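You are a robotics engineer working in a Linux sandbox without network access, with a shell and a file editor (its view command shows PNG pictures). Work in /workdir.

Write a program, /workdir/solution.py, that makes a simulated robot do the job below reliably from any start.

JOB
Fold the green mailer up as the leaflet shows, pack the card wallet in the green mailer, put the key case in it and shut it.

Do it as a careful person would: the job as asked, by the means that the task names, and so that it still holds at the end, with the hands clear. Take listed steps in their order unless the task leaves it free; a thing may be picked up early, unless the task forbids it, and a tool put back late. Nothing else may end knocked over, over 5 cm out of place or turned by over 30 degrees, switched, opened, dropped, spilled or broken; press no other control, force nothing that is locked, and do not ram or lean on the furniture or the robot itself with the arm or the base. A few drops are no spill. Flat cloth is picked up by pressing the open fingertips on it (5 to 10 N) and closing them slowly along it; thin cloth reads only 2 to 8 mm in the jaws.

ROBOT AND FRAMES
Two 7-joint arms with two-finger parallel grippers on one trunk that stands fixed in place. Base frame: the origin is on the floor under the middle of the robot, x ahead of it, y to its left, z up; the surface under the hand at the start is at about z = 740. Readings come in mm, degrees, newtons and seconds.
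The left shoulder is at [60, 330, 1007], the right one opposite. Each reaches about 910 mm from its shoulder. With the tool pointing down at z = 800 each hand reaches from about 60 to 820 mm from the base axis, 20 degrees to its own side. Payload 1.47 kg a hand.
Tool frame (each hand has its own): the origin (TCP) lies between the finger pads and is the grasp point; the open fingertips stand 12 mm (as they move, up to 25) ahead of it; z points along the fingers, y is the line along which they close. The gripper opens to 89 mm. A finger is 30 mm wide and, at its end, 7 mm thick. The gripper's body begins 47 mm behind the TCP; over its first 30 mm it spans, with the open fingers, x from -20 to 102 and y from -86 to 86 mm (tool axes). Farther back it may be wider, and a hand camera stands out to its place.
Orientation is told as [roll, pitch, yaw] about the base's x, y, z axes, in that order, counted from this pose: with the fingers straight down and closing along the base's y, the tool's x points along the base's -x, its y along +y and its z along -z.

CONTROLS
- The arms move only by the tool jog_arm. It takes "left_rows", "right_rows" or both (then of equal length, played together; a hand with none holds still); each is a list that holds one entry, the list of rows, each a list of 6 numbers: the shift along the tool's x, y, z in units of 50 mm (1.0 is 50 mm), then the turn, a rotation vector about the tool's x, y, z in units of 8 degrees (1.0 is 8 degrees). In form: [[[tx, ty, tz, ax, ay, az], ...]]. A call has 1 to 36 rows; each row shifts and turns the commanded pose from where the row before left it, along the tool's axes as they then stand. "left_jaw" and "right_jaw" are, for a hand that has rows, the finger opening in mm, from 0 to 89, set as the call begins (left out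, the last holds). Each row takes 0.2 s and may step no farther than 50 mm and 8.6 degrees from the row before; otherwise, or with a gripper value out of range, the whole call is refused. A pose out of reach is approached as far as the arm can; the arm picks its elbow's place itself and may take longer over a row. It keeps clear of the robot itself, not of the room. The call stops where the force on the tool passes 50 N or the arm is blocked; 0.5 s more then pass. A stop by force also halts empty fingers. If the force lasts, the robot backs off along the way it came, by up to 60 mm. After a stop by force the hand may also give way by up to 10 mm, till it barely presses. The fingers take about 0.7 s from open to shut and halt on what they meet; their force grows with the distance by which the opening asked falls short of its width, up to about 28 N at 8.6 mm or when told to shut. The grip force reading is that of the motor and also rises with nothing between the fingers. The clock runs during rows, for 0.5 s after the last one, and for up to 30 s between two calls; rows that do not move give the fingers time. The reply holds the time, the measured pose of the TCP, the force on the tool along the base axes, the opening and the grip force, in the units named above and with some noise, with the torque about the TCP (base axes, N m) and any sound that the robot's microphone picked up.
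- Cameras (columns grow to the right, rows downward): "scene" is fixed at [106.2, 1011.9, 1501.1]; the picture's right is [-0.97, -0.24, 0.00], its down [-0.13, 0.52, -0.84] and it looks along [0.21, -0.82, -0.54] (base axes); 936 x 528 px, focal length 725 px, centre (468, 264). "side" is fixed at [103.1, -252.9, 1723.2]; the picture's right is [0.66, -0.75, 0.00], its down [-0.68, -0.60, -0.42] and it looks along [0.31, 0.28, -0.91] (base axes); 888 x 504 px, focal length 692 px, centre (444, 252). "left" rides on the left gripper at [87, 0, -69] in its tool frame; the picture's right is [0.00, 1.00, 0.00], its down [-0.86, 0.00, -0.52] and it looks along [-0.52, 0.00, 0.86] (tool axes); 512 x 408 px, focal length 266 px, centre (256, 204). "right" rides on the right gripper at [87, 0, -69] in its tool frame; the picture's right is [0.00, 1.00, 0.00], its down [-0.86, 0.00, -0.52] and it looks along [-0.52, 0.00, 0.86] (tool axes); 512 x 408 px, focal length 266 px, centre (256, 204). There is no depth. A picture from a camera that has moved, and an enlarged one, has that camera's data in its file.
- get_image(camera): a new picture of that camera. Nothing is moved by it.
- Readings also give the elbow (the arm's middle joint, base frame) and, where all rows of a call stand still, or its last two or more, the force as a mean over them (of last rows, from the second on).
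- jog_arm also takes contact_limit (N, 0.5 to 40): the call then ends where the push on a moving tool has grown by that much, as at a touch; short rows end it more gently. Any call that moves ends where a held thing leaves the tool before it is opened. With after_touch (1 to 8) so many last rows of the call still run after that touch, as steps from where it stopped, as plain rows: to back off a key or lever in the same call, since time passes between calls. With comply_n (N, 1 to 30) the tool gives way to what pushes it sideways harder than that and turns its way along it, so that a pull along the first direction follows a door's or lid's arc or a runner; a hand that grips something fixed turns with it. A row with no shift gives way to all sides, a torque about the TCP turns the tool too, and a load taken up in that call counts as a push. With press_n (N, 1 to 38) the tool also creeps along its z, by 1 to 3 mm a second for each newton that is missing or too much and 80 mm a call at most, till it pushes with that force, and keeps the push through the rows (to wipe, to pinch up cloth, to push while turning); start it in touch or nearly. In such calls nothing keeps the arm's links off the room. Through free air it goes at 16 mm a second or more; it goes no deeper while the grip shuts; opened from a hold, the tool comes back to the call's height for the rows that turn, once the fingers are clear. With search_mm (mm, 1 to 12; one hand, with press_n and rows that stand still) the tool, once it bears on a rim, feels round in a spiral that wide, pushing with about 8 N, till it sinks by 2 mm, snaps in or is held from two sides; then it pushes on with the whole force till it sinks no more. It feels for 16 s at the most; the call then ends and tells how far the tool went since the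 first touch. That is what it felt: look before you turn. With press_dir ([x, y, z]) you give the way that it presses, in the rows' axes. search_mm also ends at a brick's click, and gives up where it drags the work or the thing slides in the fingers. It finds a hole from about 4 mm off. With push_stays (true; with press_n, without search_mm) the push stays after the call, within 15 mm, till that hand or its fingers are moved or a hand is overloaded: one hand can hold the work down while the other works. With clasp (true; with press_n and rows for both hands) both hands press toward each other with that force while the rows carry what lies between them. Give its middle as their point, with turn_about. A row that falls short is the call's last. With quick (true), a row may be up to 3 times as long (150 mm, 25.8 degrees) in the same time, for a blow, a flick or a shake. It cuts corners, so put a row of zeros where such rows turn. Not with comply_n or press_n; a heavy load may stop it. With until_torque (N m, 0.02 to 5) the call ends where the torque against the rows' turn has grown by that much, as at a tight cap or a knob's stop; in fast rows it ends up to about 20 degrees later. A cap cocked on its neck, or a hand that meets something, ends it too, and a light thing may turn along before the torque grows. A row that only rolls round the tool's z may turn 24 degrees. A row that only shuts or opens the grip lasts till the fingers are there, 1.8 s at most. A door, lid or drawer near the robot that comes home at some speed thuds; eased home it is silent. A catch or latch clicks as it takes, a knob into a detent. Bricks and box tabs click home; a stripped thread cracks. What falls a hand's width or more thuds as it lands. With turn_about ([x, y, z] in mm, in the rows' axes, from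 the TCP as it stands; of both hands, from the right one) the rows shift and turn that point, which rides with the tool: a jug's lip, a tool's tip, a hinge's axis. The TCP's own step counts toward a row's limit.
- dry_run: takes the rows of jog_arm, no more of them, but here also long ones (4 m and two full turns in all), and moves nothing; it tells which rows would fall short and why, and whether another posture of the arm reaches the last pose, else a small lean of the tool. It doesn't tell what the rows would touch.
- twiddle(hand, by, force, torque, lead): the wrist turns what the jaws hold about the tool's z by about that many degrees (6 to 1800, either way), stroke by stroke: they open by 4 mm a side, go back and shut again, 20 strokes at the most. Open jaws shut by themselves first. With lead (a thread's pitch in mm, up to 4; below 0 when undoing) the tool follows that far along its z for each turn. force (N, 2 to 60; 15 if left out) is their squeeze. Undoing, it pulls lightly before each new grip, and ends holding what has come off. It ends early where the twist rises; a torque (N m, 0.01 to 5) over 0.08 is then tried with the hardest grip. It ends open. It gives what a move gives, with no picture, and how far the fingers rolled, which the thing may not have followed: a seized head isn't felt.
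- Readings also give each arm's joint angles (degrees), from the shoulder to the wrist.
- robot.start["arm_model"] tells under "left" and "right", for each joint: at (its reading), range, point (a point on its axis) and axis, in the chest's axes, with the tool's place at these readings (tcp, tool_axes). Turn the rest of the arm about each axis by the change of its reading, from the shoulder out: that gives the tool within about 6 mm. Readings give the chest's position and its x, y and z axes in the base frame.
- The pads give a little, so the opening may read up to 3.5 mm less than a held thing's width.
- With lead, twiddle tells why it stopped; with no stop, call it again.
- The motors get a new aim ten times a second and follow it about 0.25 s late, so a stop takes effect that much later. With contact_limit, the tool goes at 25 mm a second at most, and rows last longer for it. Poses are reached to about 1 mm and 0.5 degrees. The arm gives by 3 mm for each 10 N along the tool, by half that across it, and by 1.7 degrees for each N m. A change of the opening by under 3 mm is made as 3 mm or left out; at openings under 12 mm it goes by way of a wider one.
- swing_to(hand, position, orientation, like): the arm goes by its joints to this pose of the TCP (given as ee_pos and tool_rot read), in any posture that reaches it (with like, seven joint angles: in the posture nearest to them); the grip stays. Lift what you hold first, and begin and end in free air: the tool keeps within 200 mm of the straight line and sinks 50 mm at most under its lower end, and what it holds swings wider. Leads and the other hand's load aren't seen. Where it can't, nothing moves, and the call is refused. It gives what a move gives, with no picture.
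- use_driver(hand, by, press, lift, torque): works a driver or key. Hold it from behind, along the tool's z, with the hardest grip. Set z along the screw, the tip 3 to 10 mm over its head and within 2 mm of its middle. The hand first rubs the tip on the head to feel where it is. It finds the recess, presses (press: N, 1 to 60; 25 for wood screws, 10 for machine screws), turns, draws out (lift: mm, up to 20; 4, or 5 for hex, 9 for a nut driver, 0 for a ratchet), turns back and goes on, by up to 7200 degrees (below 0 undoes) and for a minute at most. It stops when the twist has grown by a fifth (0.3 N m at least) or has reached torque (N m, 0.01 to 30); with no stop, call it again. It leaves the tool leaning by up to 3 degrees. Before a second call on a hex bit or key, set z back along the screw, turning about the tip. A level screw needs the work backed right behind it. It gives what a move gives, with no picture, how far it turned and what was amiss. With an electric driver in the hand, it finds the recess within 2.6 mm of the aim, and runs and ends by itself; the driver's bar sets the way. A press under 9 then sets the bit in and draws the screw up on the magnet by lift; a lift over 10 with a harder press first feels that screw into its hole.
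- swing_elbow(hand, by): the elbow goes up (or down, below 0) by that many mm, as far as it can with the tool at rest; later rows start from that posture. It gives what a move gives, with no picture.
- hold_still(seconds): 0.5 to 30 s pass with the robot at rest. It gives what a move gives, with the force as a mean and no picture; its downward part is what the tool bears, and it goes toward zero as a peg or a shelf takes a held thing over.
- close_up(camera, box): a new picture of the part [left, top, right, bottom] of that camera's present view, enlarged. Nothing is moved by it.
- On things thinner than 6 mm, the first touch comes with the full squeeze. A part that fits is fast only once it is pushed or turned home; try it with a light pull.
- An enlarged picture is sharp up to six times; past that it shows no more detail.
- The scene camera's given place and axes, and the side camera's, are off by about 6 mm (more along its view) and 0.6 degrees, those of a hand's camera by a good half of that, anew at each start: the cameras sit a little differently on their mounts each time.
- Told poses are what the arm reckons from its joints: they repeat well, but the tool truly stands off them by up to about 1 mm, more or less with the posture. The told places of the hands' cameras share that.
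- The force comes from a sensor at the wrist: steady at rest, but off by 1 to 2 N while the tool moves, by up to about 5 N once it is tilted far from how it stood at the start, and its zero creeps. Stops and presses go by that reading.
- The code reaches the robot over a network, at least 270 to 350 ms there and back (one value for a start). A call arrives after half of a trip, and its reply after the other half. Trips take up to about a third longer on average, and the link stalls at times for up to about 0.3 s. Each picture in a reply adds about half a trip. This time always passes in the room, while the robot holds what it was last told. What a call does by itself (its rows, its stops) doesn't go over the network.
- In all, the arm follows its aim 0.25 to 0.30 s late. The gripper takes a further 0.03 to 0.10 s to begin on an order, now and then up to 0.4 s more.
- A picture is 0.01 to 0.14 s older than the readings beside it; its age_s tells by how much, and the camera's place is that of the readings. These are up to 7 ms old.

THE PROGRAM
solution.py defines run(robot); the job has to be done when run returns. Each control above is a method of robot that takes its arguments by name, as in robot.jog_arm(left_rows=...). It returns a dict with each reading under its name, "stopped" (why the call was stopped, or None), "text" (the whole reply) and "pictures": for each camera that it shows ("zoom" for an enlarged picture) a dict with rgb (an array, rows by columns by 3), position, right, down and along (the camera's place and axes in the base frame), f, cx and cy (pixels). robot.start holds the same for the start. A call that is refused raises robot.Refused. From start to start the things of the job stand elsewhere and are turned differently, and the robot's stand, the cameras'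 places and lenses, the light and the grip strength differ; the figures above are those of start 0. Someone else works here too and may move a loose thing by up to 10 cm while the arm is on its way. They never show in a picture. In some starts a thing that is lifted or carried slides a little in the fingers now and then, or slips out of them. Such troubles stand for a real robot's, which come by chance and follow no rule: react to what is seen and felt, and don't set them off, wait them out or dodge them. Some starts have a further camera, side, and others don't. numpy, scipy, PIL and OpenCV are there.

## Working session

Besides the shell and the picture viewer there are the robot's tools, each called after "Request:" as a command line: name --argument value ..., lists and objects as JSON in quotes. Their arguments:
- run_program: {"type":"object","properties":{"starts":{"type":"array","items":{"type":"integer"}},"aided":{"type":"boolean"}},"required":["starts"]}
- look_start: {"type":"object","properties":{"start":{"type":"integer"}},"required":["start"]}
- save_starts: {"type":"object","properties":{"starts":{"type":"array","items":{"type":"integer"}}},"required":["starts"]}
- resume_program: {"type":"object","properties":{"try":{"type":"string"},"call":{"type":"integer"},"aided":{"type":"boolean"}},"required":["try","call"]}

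Start 0 reads:
t: 0.0
left_ee_pos: [441.7, 137.8, 1039.5]
left_tool_rot: [0.0, 0.1, 0.1]
left_wrist_force: [0.0, 0.0, 0.0]
left_ft_torque: [0.0, 0.0, 0.0]
left_width: 88.7
left_grip_force: 0.0
left_joint angles: [44.7, -10.4, -16.4, 115.6, -3.0, 74.5, -150.6]
left_elbow: [68.0, 343.1, 1304.0]
right_ee_pos: [476.5, -315.0, 1048.7]
right_tool_rot: [0.1, 0.0, 0.1]
right_wrist_force: [0.0, 0.0, 0.0]
right_ft_torque: [0.0, 0.0, 0.0]
right_width: 88.7
right_grip_force: 0.0
right_joint angles: [65.7, -22.9, -53.5, 115.8, -18.5, 78.9, -161.9]
right_elbow: [63.9, -425.0, 1289.0]
chest position: [0.0, -0.0, 1006.9]
chest axes: [[1.0, 0.0004, 0.0], [-0.0004, 1.0, 0.0], [0.0, 0.0, 1.0]]
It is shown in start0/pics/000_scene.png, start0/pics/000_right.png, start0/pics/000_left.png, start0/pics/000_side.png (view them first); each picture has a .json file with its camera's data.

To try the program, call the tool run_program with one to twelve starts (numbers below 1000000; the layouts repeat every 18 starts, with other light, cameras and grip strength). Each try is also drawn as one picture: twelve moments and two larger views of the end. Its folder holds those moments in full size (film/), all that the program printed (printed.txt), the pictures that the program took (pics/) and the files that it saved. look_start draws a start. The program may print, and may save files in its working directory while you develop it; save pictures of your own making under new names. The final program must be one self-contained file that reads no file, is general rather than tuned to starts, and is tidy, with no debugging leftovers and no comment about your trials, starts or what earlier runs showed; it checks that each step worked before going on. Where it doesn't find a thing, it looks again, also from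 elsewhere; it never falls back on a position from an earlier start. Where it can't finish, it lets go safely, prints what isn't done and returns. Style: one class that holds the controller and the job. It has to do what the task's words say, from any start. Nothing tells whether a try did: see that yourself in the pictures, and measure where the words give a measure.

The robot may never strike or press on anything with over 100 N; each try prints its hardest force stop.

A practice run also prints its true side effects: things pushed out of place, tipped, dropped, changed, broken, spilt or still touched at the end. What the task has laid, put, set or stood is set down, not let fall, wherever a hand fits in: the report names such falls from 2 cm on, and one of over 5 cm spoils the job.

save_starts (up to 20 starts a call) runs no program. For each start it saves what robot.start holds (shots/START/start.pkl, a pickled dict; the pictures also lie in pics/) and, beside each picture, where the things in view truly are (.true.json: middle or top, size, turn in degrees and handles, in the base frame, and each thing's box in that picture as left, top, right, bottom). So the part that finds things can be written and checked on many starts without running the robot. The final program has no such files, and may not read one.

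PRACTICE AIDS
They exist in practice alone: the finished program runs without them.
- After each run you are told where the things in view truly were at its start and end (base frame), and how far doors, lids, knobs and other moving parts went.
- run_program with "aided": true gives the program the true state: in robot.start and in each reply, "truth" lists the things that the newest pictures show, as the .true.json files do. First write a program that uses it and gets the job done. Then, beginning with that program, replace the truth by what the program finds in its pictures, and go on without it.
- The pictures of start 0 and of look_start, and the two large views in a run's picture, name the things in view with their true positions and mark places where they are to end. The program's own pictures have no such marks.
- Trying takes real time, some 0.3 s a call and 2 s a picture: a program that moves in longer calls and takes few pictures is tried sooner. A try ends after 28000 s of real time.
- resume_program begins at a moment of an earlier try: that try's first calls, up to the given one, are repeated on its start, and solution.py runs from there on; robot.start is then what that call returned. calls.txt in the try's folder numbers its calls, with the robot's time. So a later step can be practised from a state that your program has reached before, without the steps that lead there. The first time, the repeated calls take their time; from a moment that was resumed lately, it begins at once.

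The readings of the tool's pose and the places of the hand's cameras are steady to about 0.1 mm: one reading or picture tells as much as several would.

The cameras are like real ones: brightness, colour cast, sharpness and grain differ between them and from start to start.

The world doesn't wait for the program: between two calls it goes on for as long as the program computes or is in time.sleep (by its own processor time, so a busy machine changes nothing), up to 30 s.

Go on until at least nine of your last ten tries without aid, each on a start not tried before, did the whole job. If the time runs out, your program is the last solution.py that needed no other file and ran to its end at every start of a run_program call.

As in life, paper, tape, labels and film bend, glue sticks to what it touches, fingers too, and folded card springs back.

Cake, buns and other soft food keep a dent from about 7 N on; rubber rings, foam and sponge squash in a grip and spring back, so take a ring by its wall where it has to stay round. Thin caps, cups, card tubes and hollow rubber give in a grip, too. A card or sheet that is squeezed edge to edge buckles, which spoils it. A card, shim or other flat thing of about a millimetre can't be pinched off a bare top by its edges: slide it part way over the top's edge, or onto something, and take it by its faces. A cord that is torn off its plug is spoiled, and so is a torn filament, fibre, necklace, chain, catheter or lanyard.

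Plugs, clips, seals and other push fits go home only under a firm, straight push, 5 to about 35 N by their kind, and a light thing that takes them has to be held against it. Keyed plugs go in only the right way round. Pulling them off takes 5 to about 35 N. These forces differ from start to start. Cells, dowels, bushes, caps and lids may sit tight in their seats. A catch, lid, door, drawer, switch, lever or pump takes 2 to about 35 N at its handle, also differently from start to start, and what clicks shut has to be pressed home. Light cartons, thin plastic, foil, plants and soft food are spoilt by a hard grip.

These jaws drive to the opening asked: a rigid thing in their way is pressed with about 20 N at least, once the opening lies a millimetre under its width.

```bash
cd /workdir; ls -laR . | head -50; cat start0/pics/*.json; nproc; free -g
```

```text
.:
total 16
drwxr-xr-x  4 agent agent 4096 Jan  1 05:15 .
drwxr-xr-x 22 root  root  4096 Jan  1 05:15 ..
drwxr-xr-x  2 agent agent 4096 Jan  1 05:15 pics
drwxr-xr-x  3 agent agent 4096 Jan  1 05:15 start0

./pics:
total 8
drwxr-xr-x 2 agent agent 4096 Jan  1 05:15 .
drwxr-xr-x 4 agent agent 4096 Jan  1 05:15 ..

./start0:
total 12
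drwxr-xr-x 3 agent agent 4096 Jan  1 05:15 .
drwxr-xr-x 4 agent agent 4096 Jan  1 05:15 ..
drwxr-xr-x 2 agent agent 4096 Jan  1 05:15 pics

./start0/pics:
total 1800
drwxr-xr-x 2 agent agent   4096 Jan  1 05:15 .
drwxr-xr-x 3 agent agent   4096 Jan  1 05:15 ..
-rw-r--r-- 1 agent agent    194 Jan  1  1970 000_left.json
-rw-r--r-- 1 agent agent 305235 Jan  1  1970 000_left.png
-rw-r--r-- 1 agent agent    194 Jan  1  1970 000_right.json
-rw-r--r-- 1 agent agent 247364 Jan  1  1970 000_right.png
-rw-r--r-- 1 agent agent    195 Jan  1  1970 000_scene.json
-rw-r--r-- 1 agent agent 656513 Jan  1  1970 000_scene.png
-rw-r--r-- 1 agent agent    197 Jan  1  1970 000_side.json
-rw-r--r-- 1 agent agent 598073 Jan  1  1970 000_side.png
{"position": [354.5, 137.9, 1110.1], "right": [-0.0026, 1.0, -0.0001], "down": [0.8569, 0.0023, 0.5155], "along": [0.5155, 0.0013, -0.8569], "f": 266.1, "cx": 256.0, "cy": 204.0, "age_s": 0.018}{"position": [390.9, -314.8, 1117.5], "right": [-0.0021, 1.0, 0.0018], "down": [0.8556, 0.0009, 0.5177], "along": [0.5177, 0.0027, -0.8556], "f": 266.1, "cx": 256.0, "cy": 204.0, "age_s": 0.039}{"position": [106.2, 1011.9, 1501.1], "right": [-0.9698, -0.244, 0.0], "down": [-0.1308, 0.5198, -0.8442], "along": [0.206, -0.8187, -0.536], "f": 725.3, "cx": 468.0, "cy": 264.0, "age_s": 0.076}{"position": [103.1, -252.9, 1723.2], "right": [0.6633, -0.7484, 0.0], "down": [-0.6807, -0.6034, -0.4154], "along": [0.3109, 0.2755, -0.9096], "f": 692.4, "cx": 444.0, "cy": 252.0, "age_s": 0.083}2
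               total        used        free      shared  buff/cache   available
Mem:               3           0           3           0           0           3
Swap:              0           0           0
```

View /workdir/start0/pics/000_scene.png

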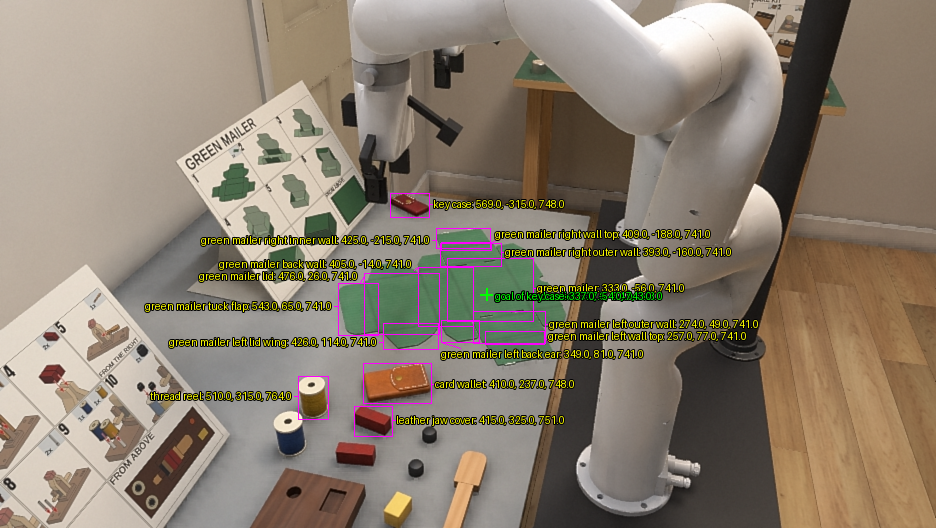

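View /workdir/start0/pics/000_right.png

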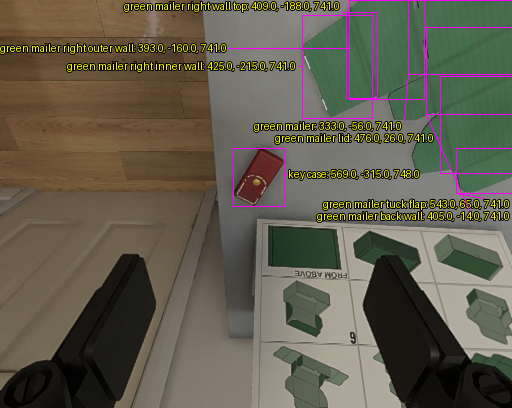

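View /workdir/start0/pics/000_left.png

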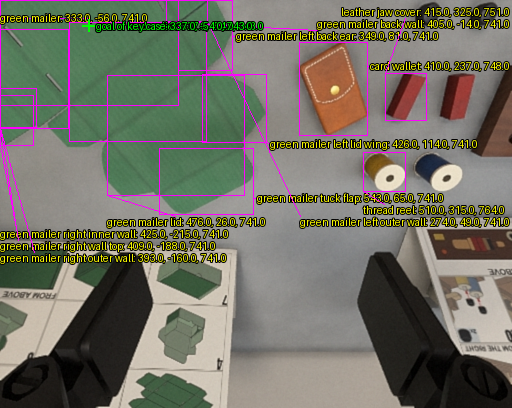

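View /workdir/start0/pics/000_side.png

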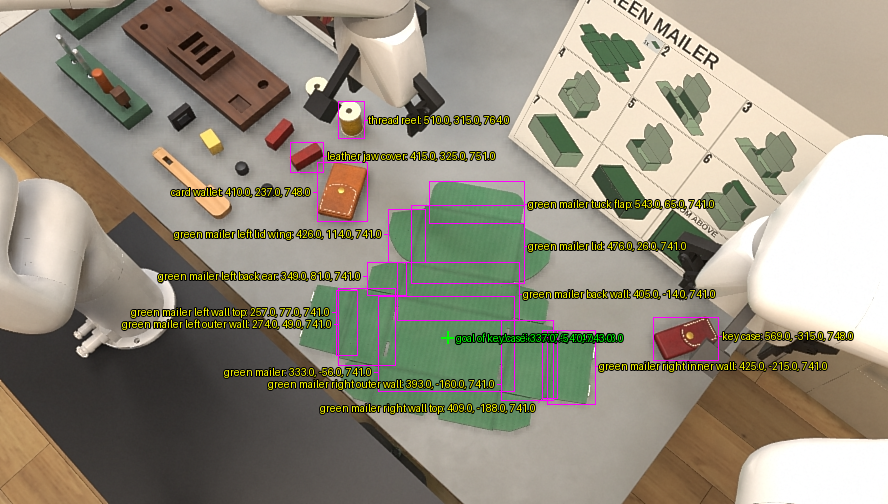

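Request:
save_starts --starts '[0,1,2,3,4,5,6,7,8,9,10,11,12,13,14,15,16,17]'

```text
shots/0: start.pkl, pics/000_scene.true.json, pics/000_right.true.json, pics/000_left.true.json, pics/000_side.true.json
shots/1: start.pkl, pics/000_scene.true.json, pics/000_right.true.json, pics/000_left.true.json, pics/000_side.true.json
shots/2: start.pkl, pics/000_scene.true.json, pics/000_right.true.json, pics/000_left.true.json, pics/000_side.true.json
shots/3: start.pkl, pics/000_scene.true.json, pics/000_right.true.json, pics/000_left.true.json, pics/000_side.true.json
shots/4: start.pkl, pics/000_scene.true.json, pics/000_right.true.json, pics/000_left.true.json, pics/000_side.true.json
shots/5: start.pkl, pics/000_scene.true.json, pics/000_right.true.json, pics/000_left.true.json, pics/000_side.true.json
shots/6: start.pkl, pics/000_scene.true.json, pics/000_right.true.json, pics/000_left.true.json, pics/000_side.true.json
shots/7: start.pkl, pics/000_scene.true.json, pics/000_right.true.json, pics/000_left.true.json, pics/000_side.true.json
shots/8: start.pkl, pics/000_scene.true.json, pics/000_right.true.json, pics/000_left.true.json, pics/000_side.true.json
shots/9: start.pkl, pics/000_scene.true.json, pics/000_right.true.json, pics/000_left.true.json, pics/000_side.true.json
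shots/10: start.pkl, pics/000_scene.true.json, pics/000_right.true.json, pics/000_left.true.json, pics/000_side.true.json
shots/11: start.pkl, pics/000_scene.true.json, pics/000_right.true.json, pics/000_left.true.json, pics/000_side.true.json
shots/12: start.pkl, pics/000_scene.true.json, pics/000_right.true.json, pics/000_left.true.json, pics/000_side.true.json
shots/13: start.pkl, pics/000_scene.true.json, pics/000_right.true.json, pics/000_left.true.json, pics/000_side.true.json
shots/14: start.pkl, pics/000_scene.true.json, pics/000_right.true.json, pics/000_left.true.json, pics/000_side.true.json
shots/15: start.pkl, pics/000_scene.true.json, pics/000_right.true.json, pics/000_left.true.json, pics/000_side.true.json
shots/16: start.pkl, pics/000_scene.true.json, pics/000_right.true.json, pics/000_left.true.json, pics/000_side.true.json
shots/17: start.pkl, pics/000_scene.true.json, pics/000_right.true.json, pics/000_left.true.json, pics/000_side.true.json
```

```bash
cd /workdir; ls shots/0 shots/0/pics; python3 -c "
import json
d=json.load(open('shots/0/pics/000_side.true.json'))
print(type(d))
for t in (d if isinstance(d,list) else d.items()): print(t)
"; python3 -c "
import pickle
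s=pickle.load(open('shots/0/start.pkl','rb'))
for k,v in s.items():
    if k!='pictures': print(k,v)
print({k:list(v.keys()) for k,v in s['pictures'].items()})
"
```

```text
shots/0:
pics
start.pkl

shots/0/pics:
000_left.json
000_left.png
000_left.true.json
000_right.json
000_right.png
000_right.true.json
000_scene.json
000_scene.png
000_scene.true.json
000_side.json
000_side.png
000_side.true.json
<class 'dict'>
('time_s', 0.0)
('things', [{'name': 'green mailer', 'centre': [333.0, -56.0, 741.0], 'size': [181.0, 108.0, 3.0], 'yaw': -60.0, 'tilt': 0, 'foot_top_z': [740.0, 743.0], 'box': [378, 296, 514, 391]}, {'name': 'card wallet', 'centre': [410.0, 237.0, 748.0], 'size': [58.0, 96.0, 16.0], 'yaw': 119.0, 'tilt': 0, 'foot_top_z': [740.0, 756.0], 'box': [317, 162, 367, 221]}, {'name': 'green mailer inside', 'top': [337.0, -54.0, 743.0], 'size': [137.0, 81.0], 'yaw': -60.0}, {'name': 'key case', 'centre': [569.0, -315.0, 748.0], 'size': [42.0, 88.0, 16.0], 'yaw': -119.0, 'tilt': 0, 'foot_top_z': [740.0, 756.0], 'box': [653, 317, 718, 360]}, {'name': 'green mailer left lid wing', 'centre': [426.0, 114.0, 741.0], 'handles': [[426.0, 136.0, 741.0]], 'moves': 'turns', 'axis': [0.87, 0.5, 0.0], 'pivot': [435.0, 94.0, 741.0], 'now': 0.0, 'shut_open': [90.0, 0.0], 'box': [388, 209, 425, 262]}, {'name': 'green mailer left back ear', 'centre': [349.0, 81.0, 741.0], 'handles': [[336.0, 95.0, 741.0]], 'moves': 'turns', 'axis': [0.87, 0.5, 0.0], 'pivot': [362.0, 62.0, 741.0], 'now': 0.0, 'shut_open': [90.0, 0.0], 'box': [367, 262, 406, 295]}, {'name': 'green mailer lid', 'centre': [476.0, 26.0, 741.0], 'moves': 'turns', 'axis': [0.5, -0.87, 0.0], 'pivot': [430.0, 0.0, 741.0], 'now': -0.0, 'shut_open': [90.0, 0.0], 'box': [411, 205, 524, 283]}, {'name': 'green mailer tuck flap', 'centre':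 [543.0, 65.0, 741.0], 'handles': [[559.0, 73.0, 741.0]], 'moves': 'turns', 'axis': [0.5, -0.87, 0.0], 'pivot': [521.0, 52.0, 741.0], 'now': -0.0, 'shut_open': [90.0, 0.0], 'box': [429, 181, 524, 223]}, {'name': 'green mailer right inner wall', 'centre': [425.0, -215.0, 741.0], 'handles': [[435.0, -233.0, 741.0]], 'moves': 'turns', 'axis': [-0.87, -0.5, 0.0], 'pivot': [410.0, -191.0, 741.0], 'now': 0.0, 'shut_open': [90.0, 0.0], 'box': [547, 330, 595, 404]}, {'name': 'thread reel', 'centre': [510.0, 315.0, 764.0], 'size': [38.0, 38.0, 49.0], 'yaw': -90.0, 'tilt': 0, 'foot_top_z': [740.0, 789.0], 'box': [338, 101, 364, 138]}, {'name': 'green mailer back wall', 'centre': [405.0, -14.0, 741.0], 'moves': 'turns', 'axis': [0.5, -0.87, 0.0], 'pivot': [380.0, -29.0, 741.0], 'now': -0.0, 'shut_open': [90.0, 0.0], 'box': [397, 262, 519, 320]}, {'name': 'green mailer right wall top', 'centre': [409.0, -188.0, 741.0], 'moves': 'turns', 'axis': [-0.87, -0.5, 0.0], 'pivot': [407.0, -185.0, 741.0], 'now': 0.0, 'shut_open': [90.0, 0.0], 'box': [542, 330, 557, 398]}, {'name': 'leather jaw cover', 'centre': [415.0, 325.0, 751.0], 'size': [18.0, 51.0, 23.0], 'yaw': -102.0, 'tilt': 0, 'foot_top_z': [740.0, 763.0], 'box': [290, 142, 323, 172]}, {'name': 'green mailer right outer wall', 'centre': [393.0, -160.0, 741.0], 'moves': 'turns', 'axis': [-0.87, -0.5, 0.0], 'pivot': [378.0, -134.0, 741.0], 'now': -0.0, 'shut_open': [90.0, 0.0], 'box': [501, 320, 553, 400]}, {'name': 'green mailer left outer wall', 'centre': [274.0, 49.0, 741.0], 'moves': 'turns', 'axis': [0.87, 0.5, 0.0], 'pivot': [288.0, 23.0, 741.0], 'now': -0.0, 'shut_open': [90.0, 0.0], 'box': [338, 288, 395, 365]}, {'name': 'green mailer left wall top', 'centre': [257.0, 77.0, 741.0], 'moves': 'turns', 'axis': [0.87, 0.5, 0.0],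 'pivot': [259.0, 74.0, 741.0], 'now': 0.0, 'shut_open': [90.0, 0.0], 'box': [336, 290, 357, 355]}])
stopped None
text t: 0.0
left_ee_pos: [441.7, 137.8, 1039.5]
left_tool_rot: [0.0, 0.1, 0.1]
left_wrist_force: [0.0, 0.0, 0.0]
left_ft_torque: [0.0, 0.0, 0.0]
left_width: 88.7
left_grip_force: 0.0
left_joint angles: [44.7, -10.4, -16.4, 115.6, -3.0, 74.5, -150.6]
left_elbow: [68.0, 343.1, 1304.0]
right_ee_pos: [476.5, -315.0, 1048.7]
right_tool_rot: [0.1, 0.0, 0.1]
right_wrist_force: [0.0, 0.0, 0.0]
right_ft_torque: [0.0, 0.0, 0.0]
right_width: 88.7
right_grip_force: 0.0
right_joint angles: [65.7, -22.9, -53.5, 115.8, -18.5, 78.9, -161.9]
right_elbow: [63.9, -425.0, 1289.0]
chest position: [0.0, -0.0, 1006.9]
chest axes: [[1.0, 0.0004, 0.0], [-0.0004, 1.0, 0.0], [0.0, 0.0, 1.0]]
t 0.0
left_ee_pos [441.7, 137.8, 1039.5]
left_tool_rot [0.0, 0.1, 0.1]
left_wrist_force [0.0, 0.0, 0.0]
left_ft_torque [0.0, 0.0, 0.0]
left_width 88.7
left_grip_force 0.0
left_joint angles [44.7, -10.4, -16.4, 115.6, -3.0, 74.5, -150.6]
left_elbow [68.0, 343.1, 1304.0]
right_ee_pos [476.5, -315.0, 1048.7]
right_tool_rot [0.1, 0.0, 0.1]
right_wrist_force [0.0, 0.0, 0.0]
right_ft_torque [0.0, 0.0, 0.0]
right_width 88.7
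right_grip_force 0.0
right_joint angles [65.7, -22.9, -53.5, 115.8, -18.5, 78.9, -161.9]
right_elbow [63.9, -425.0, 1289.0]
chest position [0.0, -0.0, 1006.9]
chest axes [[1.0, 0.0004, 0.0], [-0.0004, 1.0, 0.0], [0.0, 0.0, 1.0]]
arm_model {'left': {'at': [44.67, -10.39, -16.44, 115.63, -2.98, 74.45, -150.61], 'range': [[-175.0, 175.0], [-116.0, 118.0], [-175.0, 175.0], [-3.0, 181.0], [-175.0, 175.0], [-95.0, 178.0], [-175.0, 175.0]], 'point': [[60.0, 330.0, 0.0], [60.0, 330.0, 0.0], [22.4, 367.1, 288.2], [68.1, 342.9, 297.3], [375.9, 174.8, 279.5], [375.9, 174.8, 279.5], [442.0, 137.6, 182.4]], 'axis': [[0.0, 0.0, -1.0], [0.7031, 0.7111, 0.0], [0.1282, -0.1268, -0.9836], [0.4764, 0.8778, -0.051], [-0.8397, 0.4714, 0.2696], [0.4893, 0.8721, -0.0009], [0.0019, 0.0, 1.0]], 'slides': [False, False, False, False, False, False, False], 'tcp': [441.7, 137.6, 32.6], 'tool_axes': [[-1.0, -0.0017, 0.0019], [-0.0017, 1.0, 0.0], [-0.0019, 0.0, -1.0]]}, 'right': {'at': [65.74, -22.9, -53.52, 115.76, -18.52, 78.85, -161.89], 'range': [[-175.0, 175.0], [-116.0, 118.0], [-175.0, 175.0], [-3.0, 181.0], [-175.0, 175.0], [-95.0, 178.0], [-175.0, 175.0]], 'point': [[60.0, -330.0, 0.0], [60.0, -330.0, 0.0], [13.1, -434.0, 269.9], [63.4, -425.1, 282.0], [403.9, -339.3, 288.4], [403.9, -339.3, 288.4], [476.2, -315.4, 191.5]], 'axis': [[0.0, 0.0, 1.0], [-0.9117, 0.4109, 0.0], [-0.1599, -0.3548, 0.9212], [-0.2376, 0.9196, 0.3129], [0.9324, 0.3063, -0.192], [-0.3119, 0.9501, 0.0014], [0.0008, 0.0017, -1.0]], 'slides': [False, False, False, False, False, False, False], 'tcp': [476.3, -315.1, 41.7], 'tool_axes': [[-1.0, -0.0012, -0.0008], [-0.0012, 1.0, 0.0017], [0.0008, 0.0017, -1.0]]}}
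{'scene': ['position', 'right', 'down', 'along', 'f', 'cx', 'cy', 'age_s', 'rgb'], 'right': ['position', 'right', 'down', 'along', 'f', 'cx', 'cy', 'age_s', 'rgb'], 'left': ['position', 'right', 'down', 'along', 'f', 'cx', 'cy', 'age_s', 'rgb'], 'side': ['position', 'right', 'down', 'along', 'f', 'cx', 'cy', 'age_s', 'rgb']}
```

```bash
cd /workdir; python3 -c "
import json,pickle
import numpy as np
for s in range(18):
    th={}
    for c in ['scene','side','left','right']:
        try: d=json.load(open(f'shots/{s}/pics/000_{c}.true.json'))
        except: continue
        for t in d['things']: th[t['name']]=t
    st=pickle.load(open(f'shots/{s}/start.pkl','rb'))
    print(s, list(st['pictures']), st['left_ee_pos'], st['right_ee_pos'], st['chest position'], st['pictures']['scene']['position'])
    for n,t in th.items():
        if 'mailer ' in n and 'inside' not in n: continue
        print('   ',n,t.get('centre',t.get('top')),t.get('size'),t.get('yaw'))
    print('    ',[n[13:] for n in th if 'mailer ' in n])
"
python3 -c "
from PIL import Image
for c in ['side','scene']:
  ims=[Image.open(f'/workdir/shots/{s}/pics/000_{c}.png').resize((624,352)) for s in range(18)]
  for k in range(2):
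    W=Image.new('RGB',(624*3,352*3))
    for i in range(9): W.paste(ims[k*9+i],((i%3)*624,(i//3)*352))
    W.save(f'/tmp/{c}{k}.png')
"
```

```text
0 ['scene', 'right', 'left', 'side'] [441.7, 137.8, 1039.5] [476.5, -315.0, 1048.7] [0.0, -0.0, 1006.9] [ 106.2 1011.9 1501.1]
    green mailer [333.0, -56.0, 741.0] [181.0, 108.0, 3.0] -60.0
    card wallet [410.0, 237.0, 748.0] [58.0, 96.0, 16.0] 119.0
    green mailer inside [337.0, -54.0, 743.0] [137.0, 81.0] -60.0
    key case [569.0, -315.0, 748.0] [42.0, 88.0, 16.0] -119.0
    thread reel [510.0, 315.0, 764.0] [38.0, 38.0, 49.0] -90.0
    leather jaw cover [415.0, 325.0, 751.0] [18.0, 51.0, 23.0] -102.0
     ['inside', 'left lid wing', 'left back ear', 'lid', 'tuck flap', 'right inner wall', 'back wall', 'right wall top', 'right outer wall', 'left outer wall', 'left wall top']
1 ['scene', 'right', 'left', 'side'] [443.9, 131.2, 1023.5] [381.6, -261.7, 1080.8] [-0.0, -0.1, 1007.0] [ 337.7 -745.6 1403.9]
    green mailer [362.0, -48.0, 741.0] [181.0, 108.0, 3.0] -117.0
    card wallet [584.0, 105.0, 748.0] [58.0, 96.0, 16.0] 68.0
    green mailer inside [366.0, -50.0, 743.0] [137.0, 81.0] -117.0
    key case [422.0, -352.0, 748.0] [42.0, 88.0, 16.0] 87.0
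    thread reel [510.0, 340.0, 764.0] [38.0, 38.0, 49.0] -90.0
    leather jaw cover [415.0, 340.0, 751.0] [18.0, 51.0, 23.0] -82.0
    pin knob [330.0, 278.0, 749.0] [21.0, 21.0, 18.0] 90.0
     ['inside', 'left inner wall', 'left wall top', 'left outer wall', 'left front ear', 'left back ear', 'left lid wing', 'right back ear']
2 ['scene', 'right', 'left', 'side'] [364.8, 142.9, 1077.3] [438.4, -148.7, 1041.3] [0.1, -0.0, 1007.0] [ 201.8  689.8 1527.9]
    green mailer [367.0, 10.0, 741.0] [181.0, 108.0, 3.0] -123.0
    card wallet [290.0, 297.0, 748.0] [58.0, 96.0, 16.0] -24.0
    green mailer inside [371.0, 8.0, 743.0] [137.0, 81.0] -123.0
    key case [307.0, -258.0, 748.0] [42.0, 88.0, 16.0] 104.0
     ['inside', 'right lid wing', 'right back ear', 'lid', 'back wall', 'tuck flap', 'right outer wall', 'left front ear', 'right wall top', 'left outer wall', 'right inner wall', 'left wall top', 'left inner wall']
3 ['scene', 'right', 'left', 'side'] [447.0, 121.9, 1054.8] [416.6, -201.3, 1077.6] [-0.1, 0.1, 1007.0] [ 294.5 -687.4 1382.4]
    green mailer [373.0, -58.0, 741.0] [181.0, 108.0, 3.0] -68.0
    card wallet [485.0, 215.0, 748.0] [58.0, 96.0, 16.0] -97.0
    green mailer inside [376.0, -56.0, 743.0] [137.0, 81.0] -68.0
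    key case [608.0, -229.0, 748.0] [42.0, 88.0, 16.0] -134.0
     ['inside', 'left lid wing', 'left back ear', 'right wall top', 'right outer wall', 'right inner wall', 'left wall top', 'left outer wall', 'lid', 'left inner wall', 'right front ear', 'back wall', 'right back ear']
4 ['scene', 'right', 'left', 'side'] [392.5, 245.7, 1046.8] [455.0, -85.5, 986.6] [-0.0, 0.2, 1007.2] [  48.9 -889.9 1558.9]
    green mailer [361.0, 86.0, 741.0] [181.0, 108.0, 3.0] -121.0
    card wallet [323.0, 343.0, 748.0] [58.0, 96.0, 16.0] -179.0
    green mailer inside [364.0, 84.0, 743.0] [137.0, 81.0] -121.0
    key case [548.0, -201.0, 748.0] [42.0, 88.0, 16.0] -126.0
     ['inside', 'right lid wing', 'right back ear', 'lid', 'tuck flap', 'back wall', 'right outer wall', 'right wall top', 'left front ear', 'right inner wall', 'left wall top', 'left inner wall', 'left outer wall']
5 ['scene', 'right', 'left', 'side'] [454.6, 339.5, 1054.9] [454.7, -86.1, 1042.0] [-0.1, 0.1, 1007.2] [ 131.4  947.5 1648.3]
    green mailer [435.0, 107.0, 741.0] [181.0, 108.0, 3.0] -69.0
    card wallet [518.0, 353.0, 748.0] [58.0, 96.0, 16.0] -97.0
    green mailer inside [439.0, 109.0, 743.0] [137.0, 81.0] -69.0
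    key case [485.0, -150.0, 748.0] [42.0, 88.0, 16.0] -65.0
    leather jaw cover [515.0, 425.0, 751.0] [18.0, 51.0, 23.0] -102.0
    pin knob [430.0, 428.0, 749.0] [21.0, 21.0, 18.0] 90.0
    thread reel [610.0, 415.0, 764.0] [38.0, 38.0, 49.0] -90.0
     ['inside', 'right inner wall', 'right wall top', 'right front ear', 'right outer wall', 'left back ear', 'left inner wall', 'left wall top', 'right back ear', 'left lid wing']
6 ['scene', 'right', 'left', 'side'] [427.9, 176.3, 1062.7] [559.3, -226.8, 986.9] [-0.0, -0.0, 1007.2] [-187.8 -556.6 1731.7]
    green mailer [318.0, -7.0, 741.0] [181.0, 108.0, 3.0] -86.0
    card wallet [538.0, 250.0, 748.0] [58.0, 96.0, 16.0] -118.0
    green mailer inside [322.0, -7.0, 743.0] [137.0, 81.0] -86.0
    key case [476.0, -215.0, 748.0] [42.0, 88.0, 16.0] 104.0
     ['inside', 't', 'right lid wing', 'right back ear', 'left back ear', 'left lid wing', 'right inner wall', 'tuck flap', 'left inner wall', 'right wall top', 'left wall top', 'lid', 'left outer wall']
7 ['scene', 'right', 'left', 'side'] [416.5, 202.5, 1055.0] [474.9, -241.3, 993.5] [0.0, -0.1, 1006.9] [ 409.6  587.6 1487.8]
    green mailer [451.0, -2.0, 741.0] [181.0, 108.0, 3.0] -68.0
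    card wallet [558.0, 241.0, 748.0] [58.0, 96.0, 16.0] -172.0
    green mailer inside [455.0, -1.0, 743.0] [137.0, 81.0] -68.0
    key case [622.0, -242.0, 748.0] [42.0, 88.0, 16.0] 48.0
    pin knob [480.0, 328.0, 749.0] [21.0, 21.0, 18.0] 90.0
     ['inside', 'right inner wall', 'right wall top', 'right front ear', 'right outer wall', 'right back ear', 'left inner wall', 'left wall top', 'left outer wall', 'left back ear', 'front wall', 'left front ear']
8 ['scene', 'right', 'left', 'side'] [432.4, 163.2, 1005.5] [460.3, -245.5, 974.0] [-0.0, 0.2, 1006.8] [ 403.7  732.2 1318.7]
    green mailer [338.0, -3.0, 741.0] [181.0, 108.0, 3.0] -102.0
    card wallet [589.0, 237.0, 748.0] [58.0, 96.0, 16.0] 137.0
    green mailer inside [342.0, -4.0, 743.0] [137.0, 81.0] -102.0
    key case [339.0, -270.0, 748.0] [42.0, 88.0, 16.0] -30.0
     ['inside', 'right lid wing', 'right back ear', 'left inner wall', 'left wall top', 'left back ear', 'left outer wall', 'right inner wall', 'right wall top', 'left lid wing', 'right outer wall', 'left front ear', 'lid']
9 ['scene', 'right', 'left', 'side'] [618.2, 234.0, 977.3] [429.8, -172.4, 1013.0] [0.1, -0.1, 1006.9] [ 905.3   51.1 1570.2]
    green mailer [379.0, -17.0, 741.0] [181.0, 108.0, 3.0] -82.0
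    card wallet [428.0, 242.0, 748.0] [58.0, 96.0, 16.0] -52.0
    green mailer inside [383.0, -16.0, 743.0] [137.0, 81.0] -82.0
    key case [421.0, -318.0, 748.0] [42.0, 88.0, 16.0] 10.0
    thread reel [560.0, 390.0, 764.0] [38.0, 38.0, 49.0] -90.0
    leather jaw cover [465.0, 390.0, 751.0] [18.0, 51.0, 23.0] -82.0
     ['inside', 'right wall top', 'right inner wall', 'right outer wall', 'right back ear', 'left lid wing', 'right front ear', 'right lid wing', 'back wall']
10 ['scene', 'right', 'left', 'side'] [453.3, 248.9, 974.1] [441.4, -139.7, 1026.2] [-0.2, 0.2, 1007.0] [ 299.4 -658.1 1390.8]
    green mailer [362.0, -4.0, 741.0] [181.0, 108.0, 3.0] -69.0
    card wallet [374.0, 323.0, 748.0] [58.0, 96.0, 16.0] -90.0
    green mailer inside [365.0, -2.0, 743.0] [137.0, 81.0] -69.0
    key case [427.0, -245.0, 748.0] [42.0, 88.0, 16.0] 87.0
    thread reel [510.0, 415.0, 764.0] [38.0, 38.0, 49.0] -90.0
    leather jaw cover [415.0, 425.0, 751.0] [18.0, 51.0, 23.0] -102.0
     ['inside', 'left lid wing', 'left back ear', 'right wall top', 'right inner wall', 'right outer wall', 'left inner wall', 'right back ear', 'left wall top', 'left outer wall', 'right front ear']
11 ['scene', 'right', 'left', 'side'] [419.1, 195.2, 1020.2] [491.2, -136.9, 975.3] [-0.1, 0.0, 1007.0] [ 394.5  719.9 1493.2]
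    green mailer [359.0, 15.0, 741.0] [181.0, 108.0, 3.0] -87.0
    card wallet [308.0, 282.0, 748.0] [58.0, 96.0, 16.0] 128.0
    green mailer inside [363.0, 15.0, 743.0] [137.0, 81.0] -87.0
    key case [400.0, -258.0, 748.0] [42.0, 88.0, 16.0] -178.0
     ['inside', 'right back ear', 'right lid wing', 'right wall top', 'right inner wall', 'right outer wall', 'lid', 'back wall', 'left back ear', 'left inner wall', 'left wall top', 'left outer wall', 'left lid wing']
12 ['scene', 'right', 'left', 'side'] [438.5, 148.1, 1040.5] [433.4, -163.6, 1004.8] [0.1, 0.2, 1006.9] [ 874.3  243.2 1584.5]
    green mailer [315.0, -13.0, 741.0] [181.0, 108.0, 3.0] -109.0
    card wallet [462.0, 236.0, 748.0] [58.0, 96.0, 16.0] -93.0
    green mailer inside [319.0, -14.0, 743.0] [137.0, 81.0] -109.0
    key case [316.0, -259.0, 748.0] [42.0, 88.0, 16.0] 99.0
     ['inside', 'right lid wing', 'right back ear', 'lid', 'back wall', 'tuck flap', 'left inner wall', 'right outer wall', 'left wall top', 'left back ear', 'right wall top', 'left outer wall', 'right inner wall']
13 ['scene', 'right', 'left', 'side'] [553.0, 344.9, 1015.3] [572.2, -236.1, 974.7] [0.1, -0.1, 1007.0] [ 970.7  831.  1608.2]
    green mailer [447.0, 29.0, 741.0] [181.0, 108.0, 3.0] -90.0
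    card wallet [654.0, 285.0, 748.0] [58.0, 96.0, 16.0] 105.0
    green mailer inside [451.0, 29.0, 743.0] [137.0, 81.0] -90.0
    key case [582.0, -198.0, 748.0] [42.0, 88.0, 16.0] -7.0
    thread reel [610.0, 490.0, 764.0] [38.0, 38.0, 49.0] -90.0
    leather jaw cover [515.0, 490.0, 751.0] [18.0, 51.0, 23.0] -82.0
    pin knob [430.0, 490.0, 749.0] [21.0, 21.0, 18.0] 90.0
     ['inside', 'right inner wall', 'right back ear', 'right wall top', 'right lid wing', 'right outer wall', 'left inner wall']
14 ['scene', 'right', 'left', 'side'] [488.0, 217.2, 988.2] [521.4, -234.7, 995.1] [0.0, -0.0, 1006.9] [ 968.6 -157.8 1579.2]
    green mailer [418.0, -25.0, 741.0] [181.0, 108.0, 3.0] -103.0
    card wallet [575.0, 176.0, 748.0] [58.0, 96.0, 16.0] 4.0
    green mailer inside [422.0, -26.0, 743.0] [137.0, 81.0] -103.0
    key case [648.0, -266.0, 748.0] [42.0, 88.0, 16.0] -94.0
    leather jaw cover [515.0, 390.0, 751.0] [18.0, 51.0, 23.0] -82.0
    pin knob [430.0, 328.0, 749.0] [21.0, 21.0, 18.0] 90.0
    thread reel [610.0, 315.0, 764.0] [38.0, 38.0, 49.0] -90.0
     ['inside', 'left inner wall', 'left wall top', 'right lid wing', 'right back ear', 'left outer wall', 'left back ear', 'right inner wall', 'right wall top']
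15 ['scene', 'right', 'left', 'side'] [436.8, 152.4, 997.0] [492.5, -288.5, 1031.1] [0.0, -0.0, 1007.0] [-182.5  244.6 1539.4]
    green mailer [319.0, -57.0, 741.0] [181.0, 108.0, 3.0] -72.0
    card wallet [446.0, 218.0, 748.0] [58.0, 96.0, 16.0] -164.0
    green mailer inside [323.0, -56.0, 743.0] [137.0, 81.0] -72.0
    key case [332.0, -326.0, 748.0] [42.0, 88.0, 16.0] 24.0
    thread reel [510.0, 315.0, 764.0] [38.0, 38.0, 49.0] -90.0
    leather jaw cover [415.0, 325.0, 751.0] [18.0, 51.0, 23.0] -102.0
    pin knob [330.0, 328.0, 749.0] [21.0, 21.0, 18.0] 90.0
     ['inside', 'left lid wing', 'left back ear', 'lid', 'left wall top', 'left inner wall', 'tuck flap', 'left outer wall', 'back wall', 'right inner wall']
16 ['scene', 'right', 'left', 'side'] [425.3, 182.8, 1030.4] [464.8, -162.8, 979.2] [-0.3, 0.1, 1007.1] [ 514.2  608.3 1497.3]
    green mailer [433.0, 20.0, 741.0] [181.0, 108.0, 3.0] -105.0
    card wallet [582.0, 304.0, 748.0] [58.0, 96.0, 16.0] 17.0
    green mailer inside [437.0, 19.0, 743.0] [137.0, 81.0] -105.0
    key case [452.0, -232.0, 748.0] [42.0, 88.0, 16.0] -95.0
     ['inside', 'right back ear', 'right inner wall', 'right wall top', 'right outer wall', 'right lid wing', 'right front ear', 'back wall', 'left wall top', 'left front ear', 'left inner wall', 'left outer wall', 'lid']
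17 ['scene', 'right', 'left', 'side'] [428.3, 175.6, 1033.0] [467.5, -148.9, 1015.9] [0.0, -0.3, 1007.0] [ 117.9  638.1 1307. ]
    green mailer [478.0, 4.0, 741.0] [181.0, 108.0, 3.0] -53.0
    card wallet [590.0, 270.0, 748.0] [58.0, 96.0, 16.0] 20.0
    green mailer inside [481.0, 7.0, 743.0] [137.0, 81.0] -53.0
    key case [545.0, -246.0, 748.0] [42.0, 88.0, 16.0] 28.0
     ['inside', 'right front ear', 'right outer wall', 'right wall top', 'left back ear', 'front wall', 'left wall top', 'left inner wall', 'right inner wall', 'left outer wall', 'left lid wing', 'right back ear', 'left front ear']
```

View /tmp/side0.png

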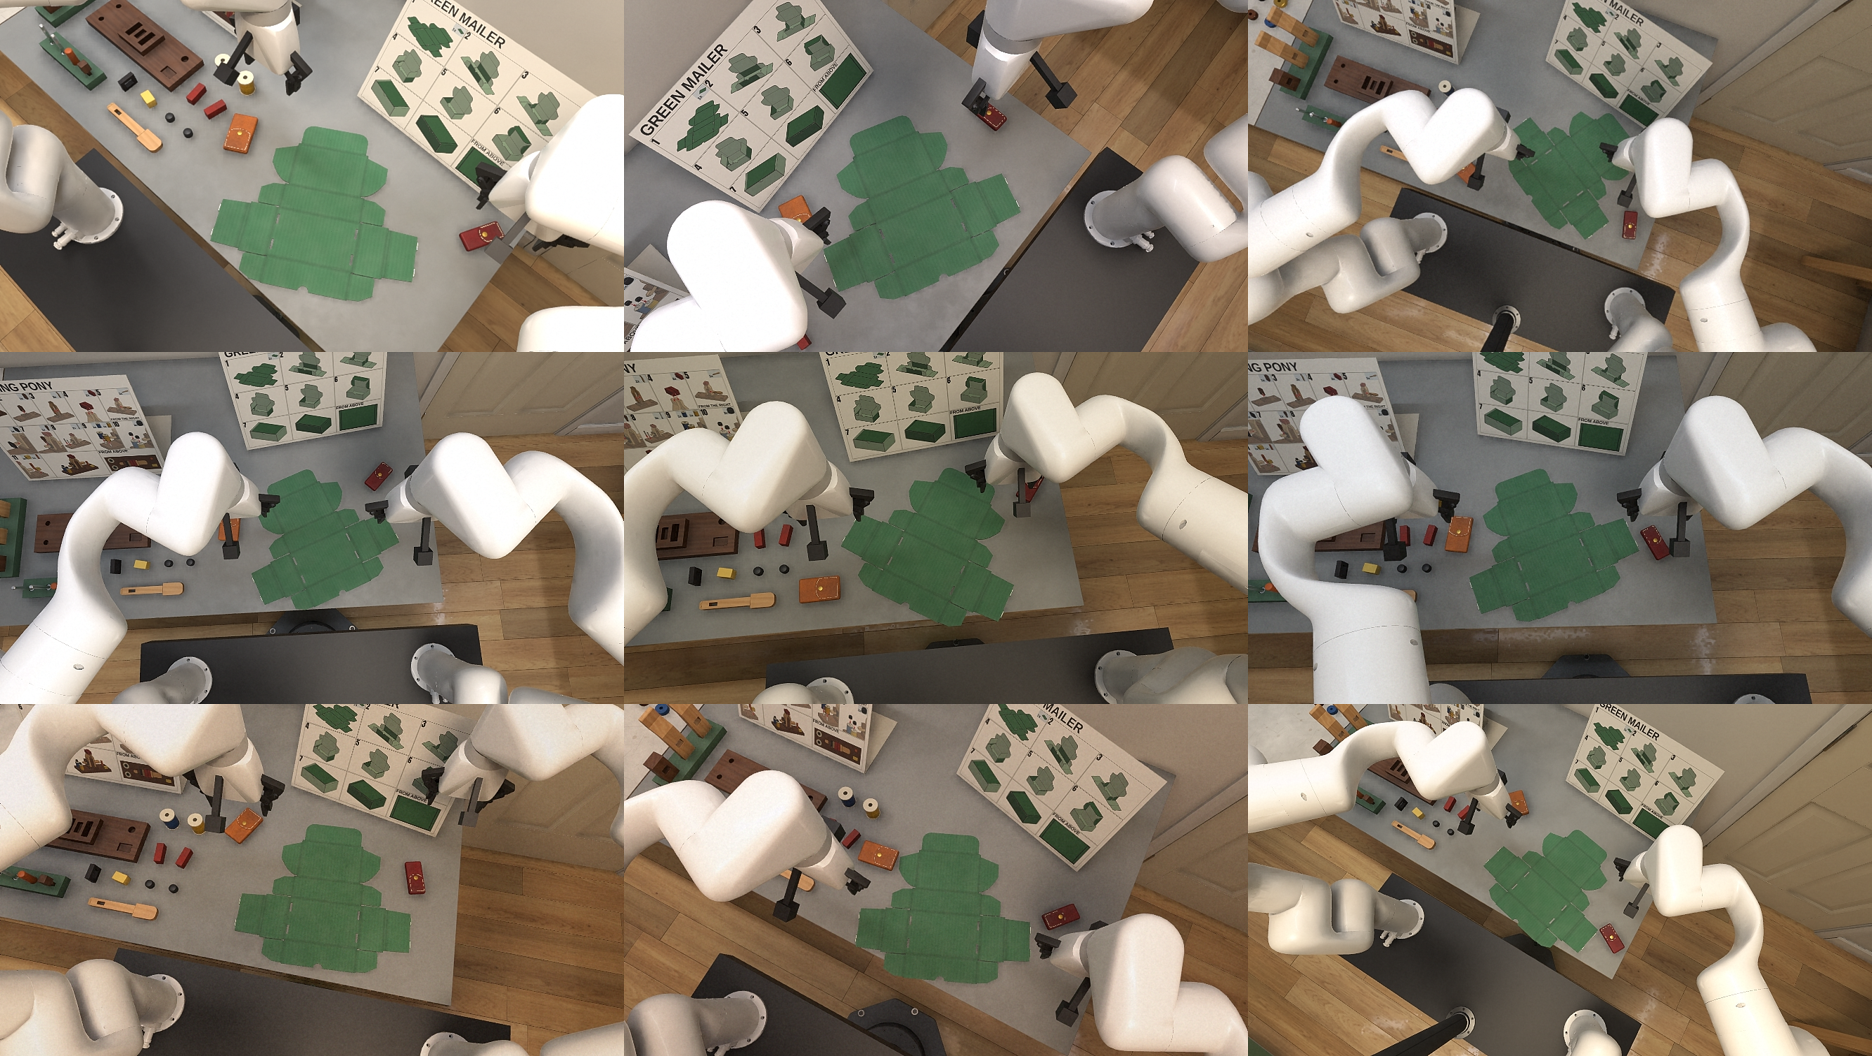

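View /tmp/scene1.png

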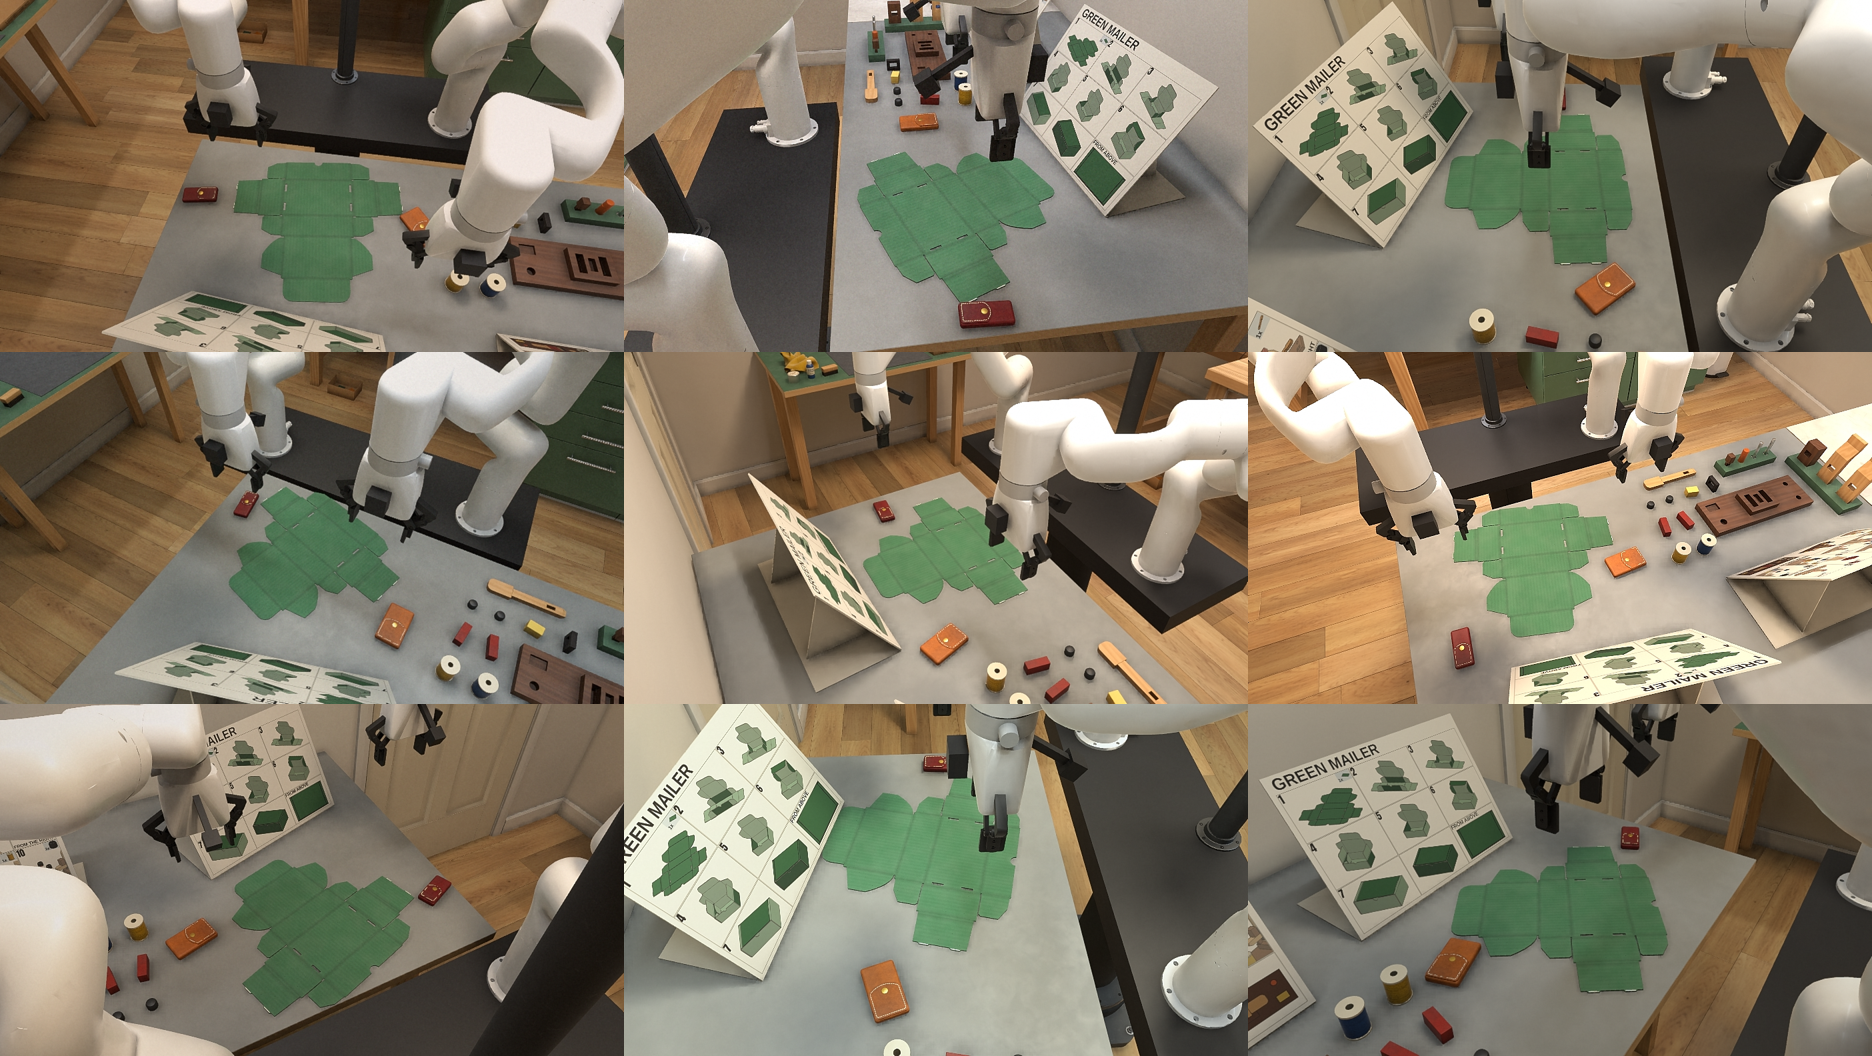

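```bash
cd /workdir; cat > solution.py <<'EOF'
import numpy as np
from PIL import Image
def run(robot):
    print(robot.start.get('truth'))
    for i,(box) in enumerate([[20,30,250,230],[180,10,410,210],[60,180,290,370],[220,130,450,320]]):
        r=robot.close_up(camera='scene',box=box)
        print(r['text'], {k:(v if k!='rgb' else v.shape) for k,v in r['pictures']['zoom'].items()})
    r=robot.hold_still(seconds=0.5)
    print({k:v for k,v in r.items() if k!='pictures'})
    r=robot.jog_arm(left_rows=[[[0,0,0,0,0,0]]],left_jaw=0)
    print(list(r['pictures']), r['text'])
EOF
```

```text
(no output)
```

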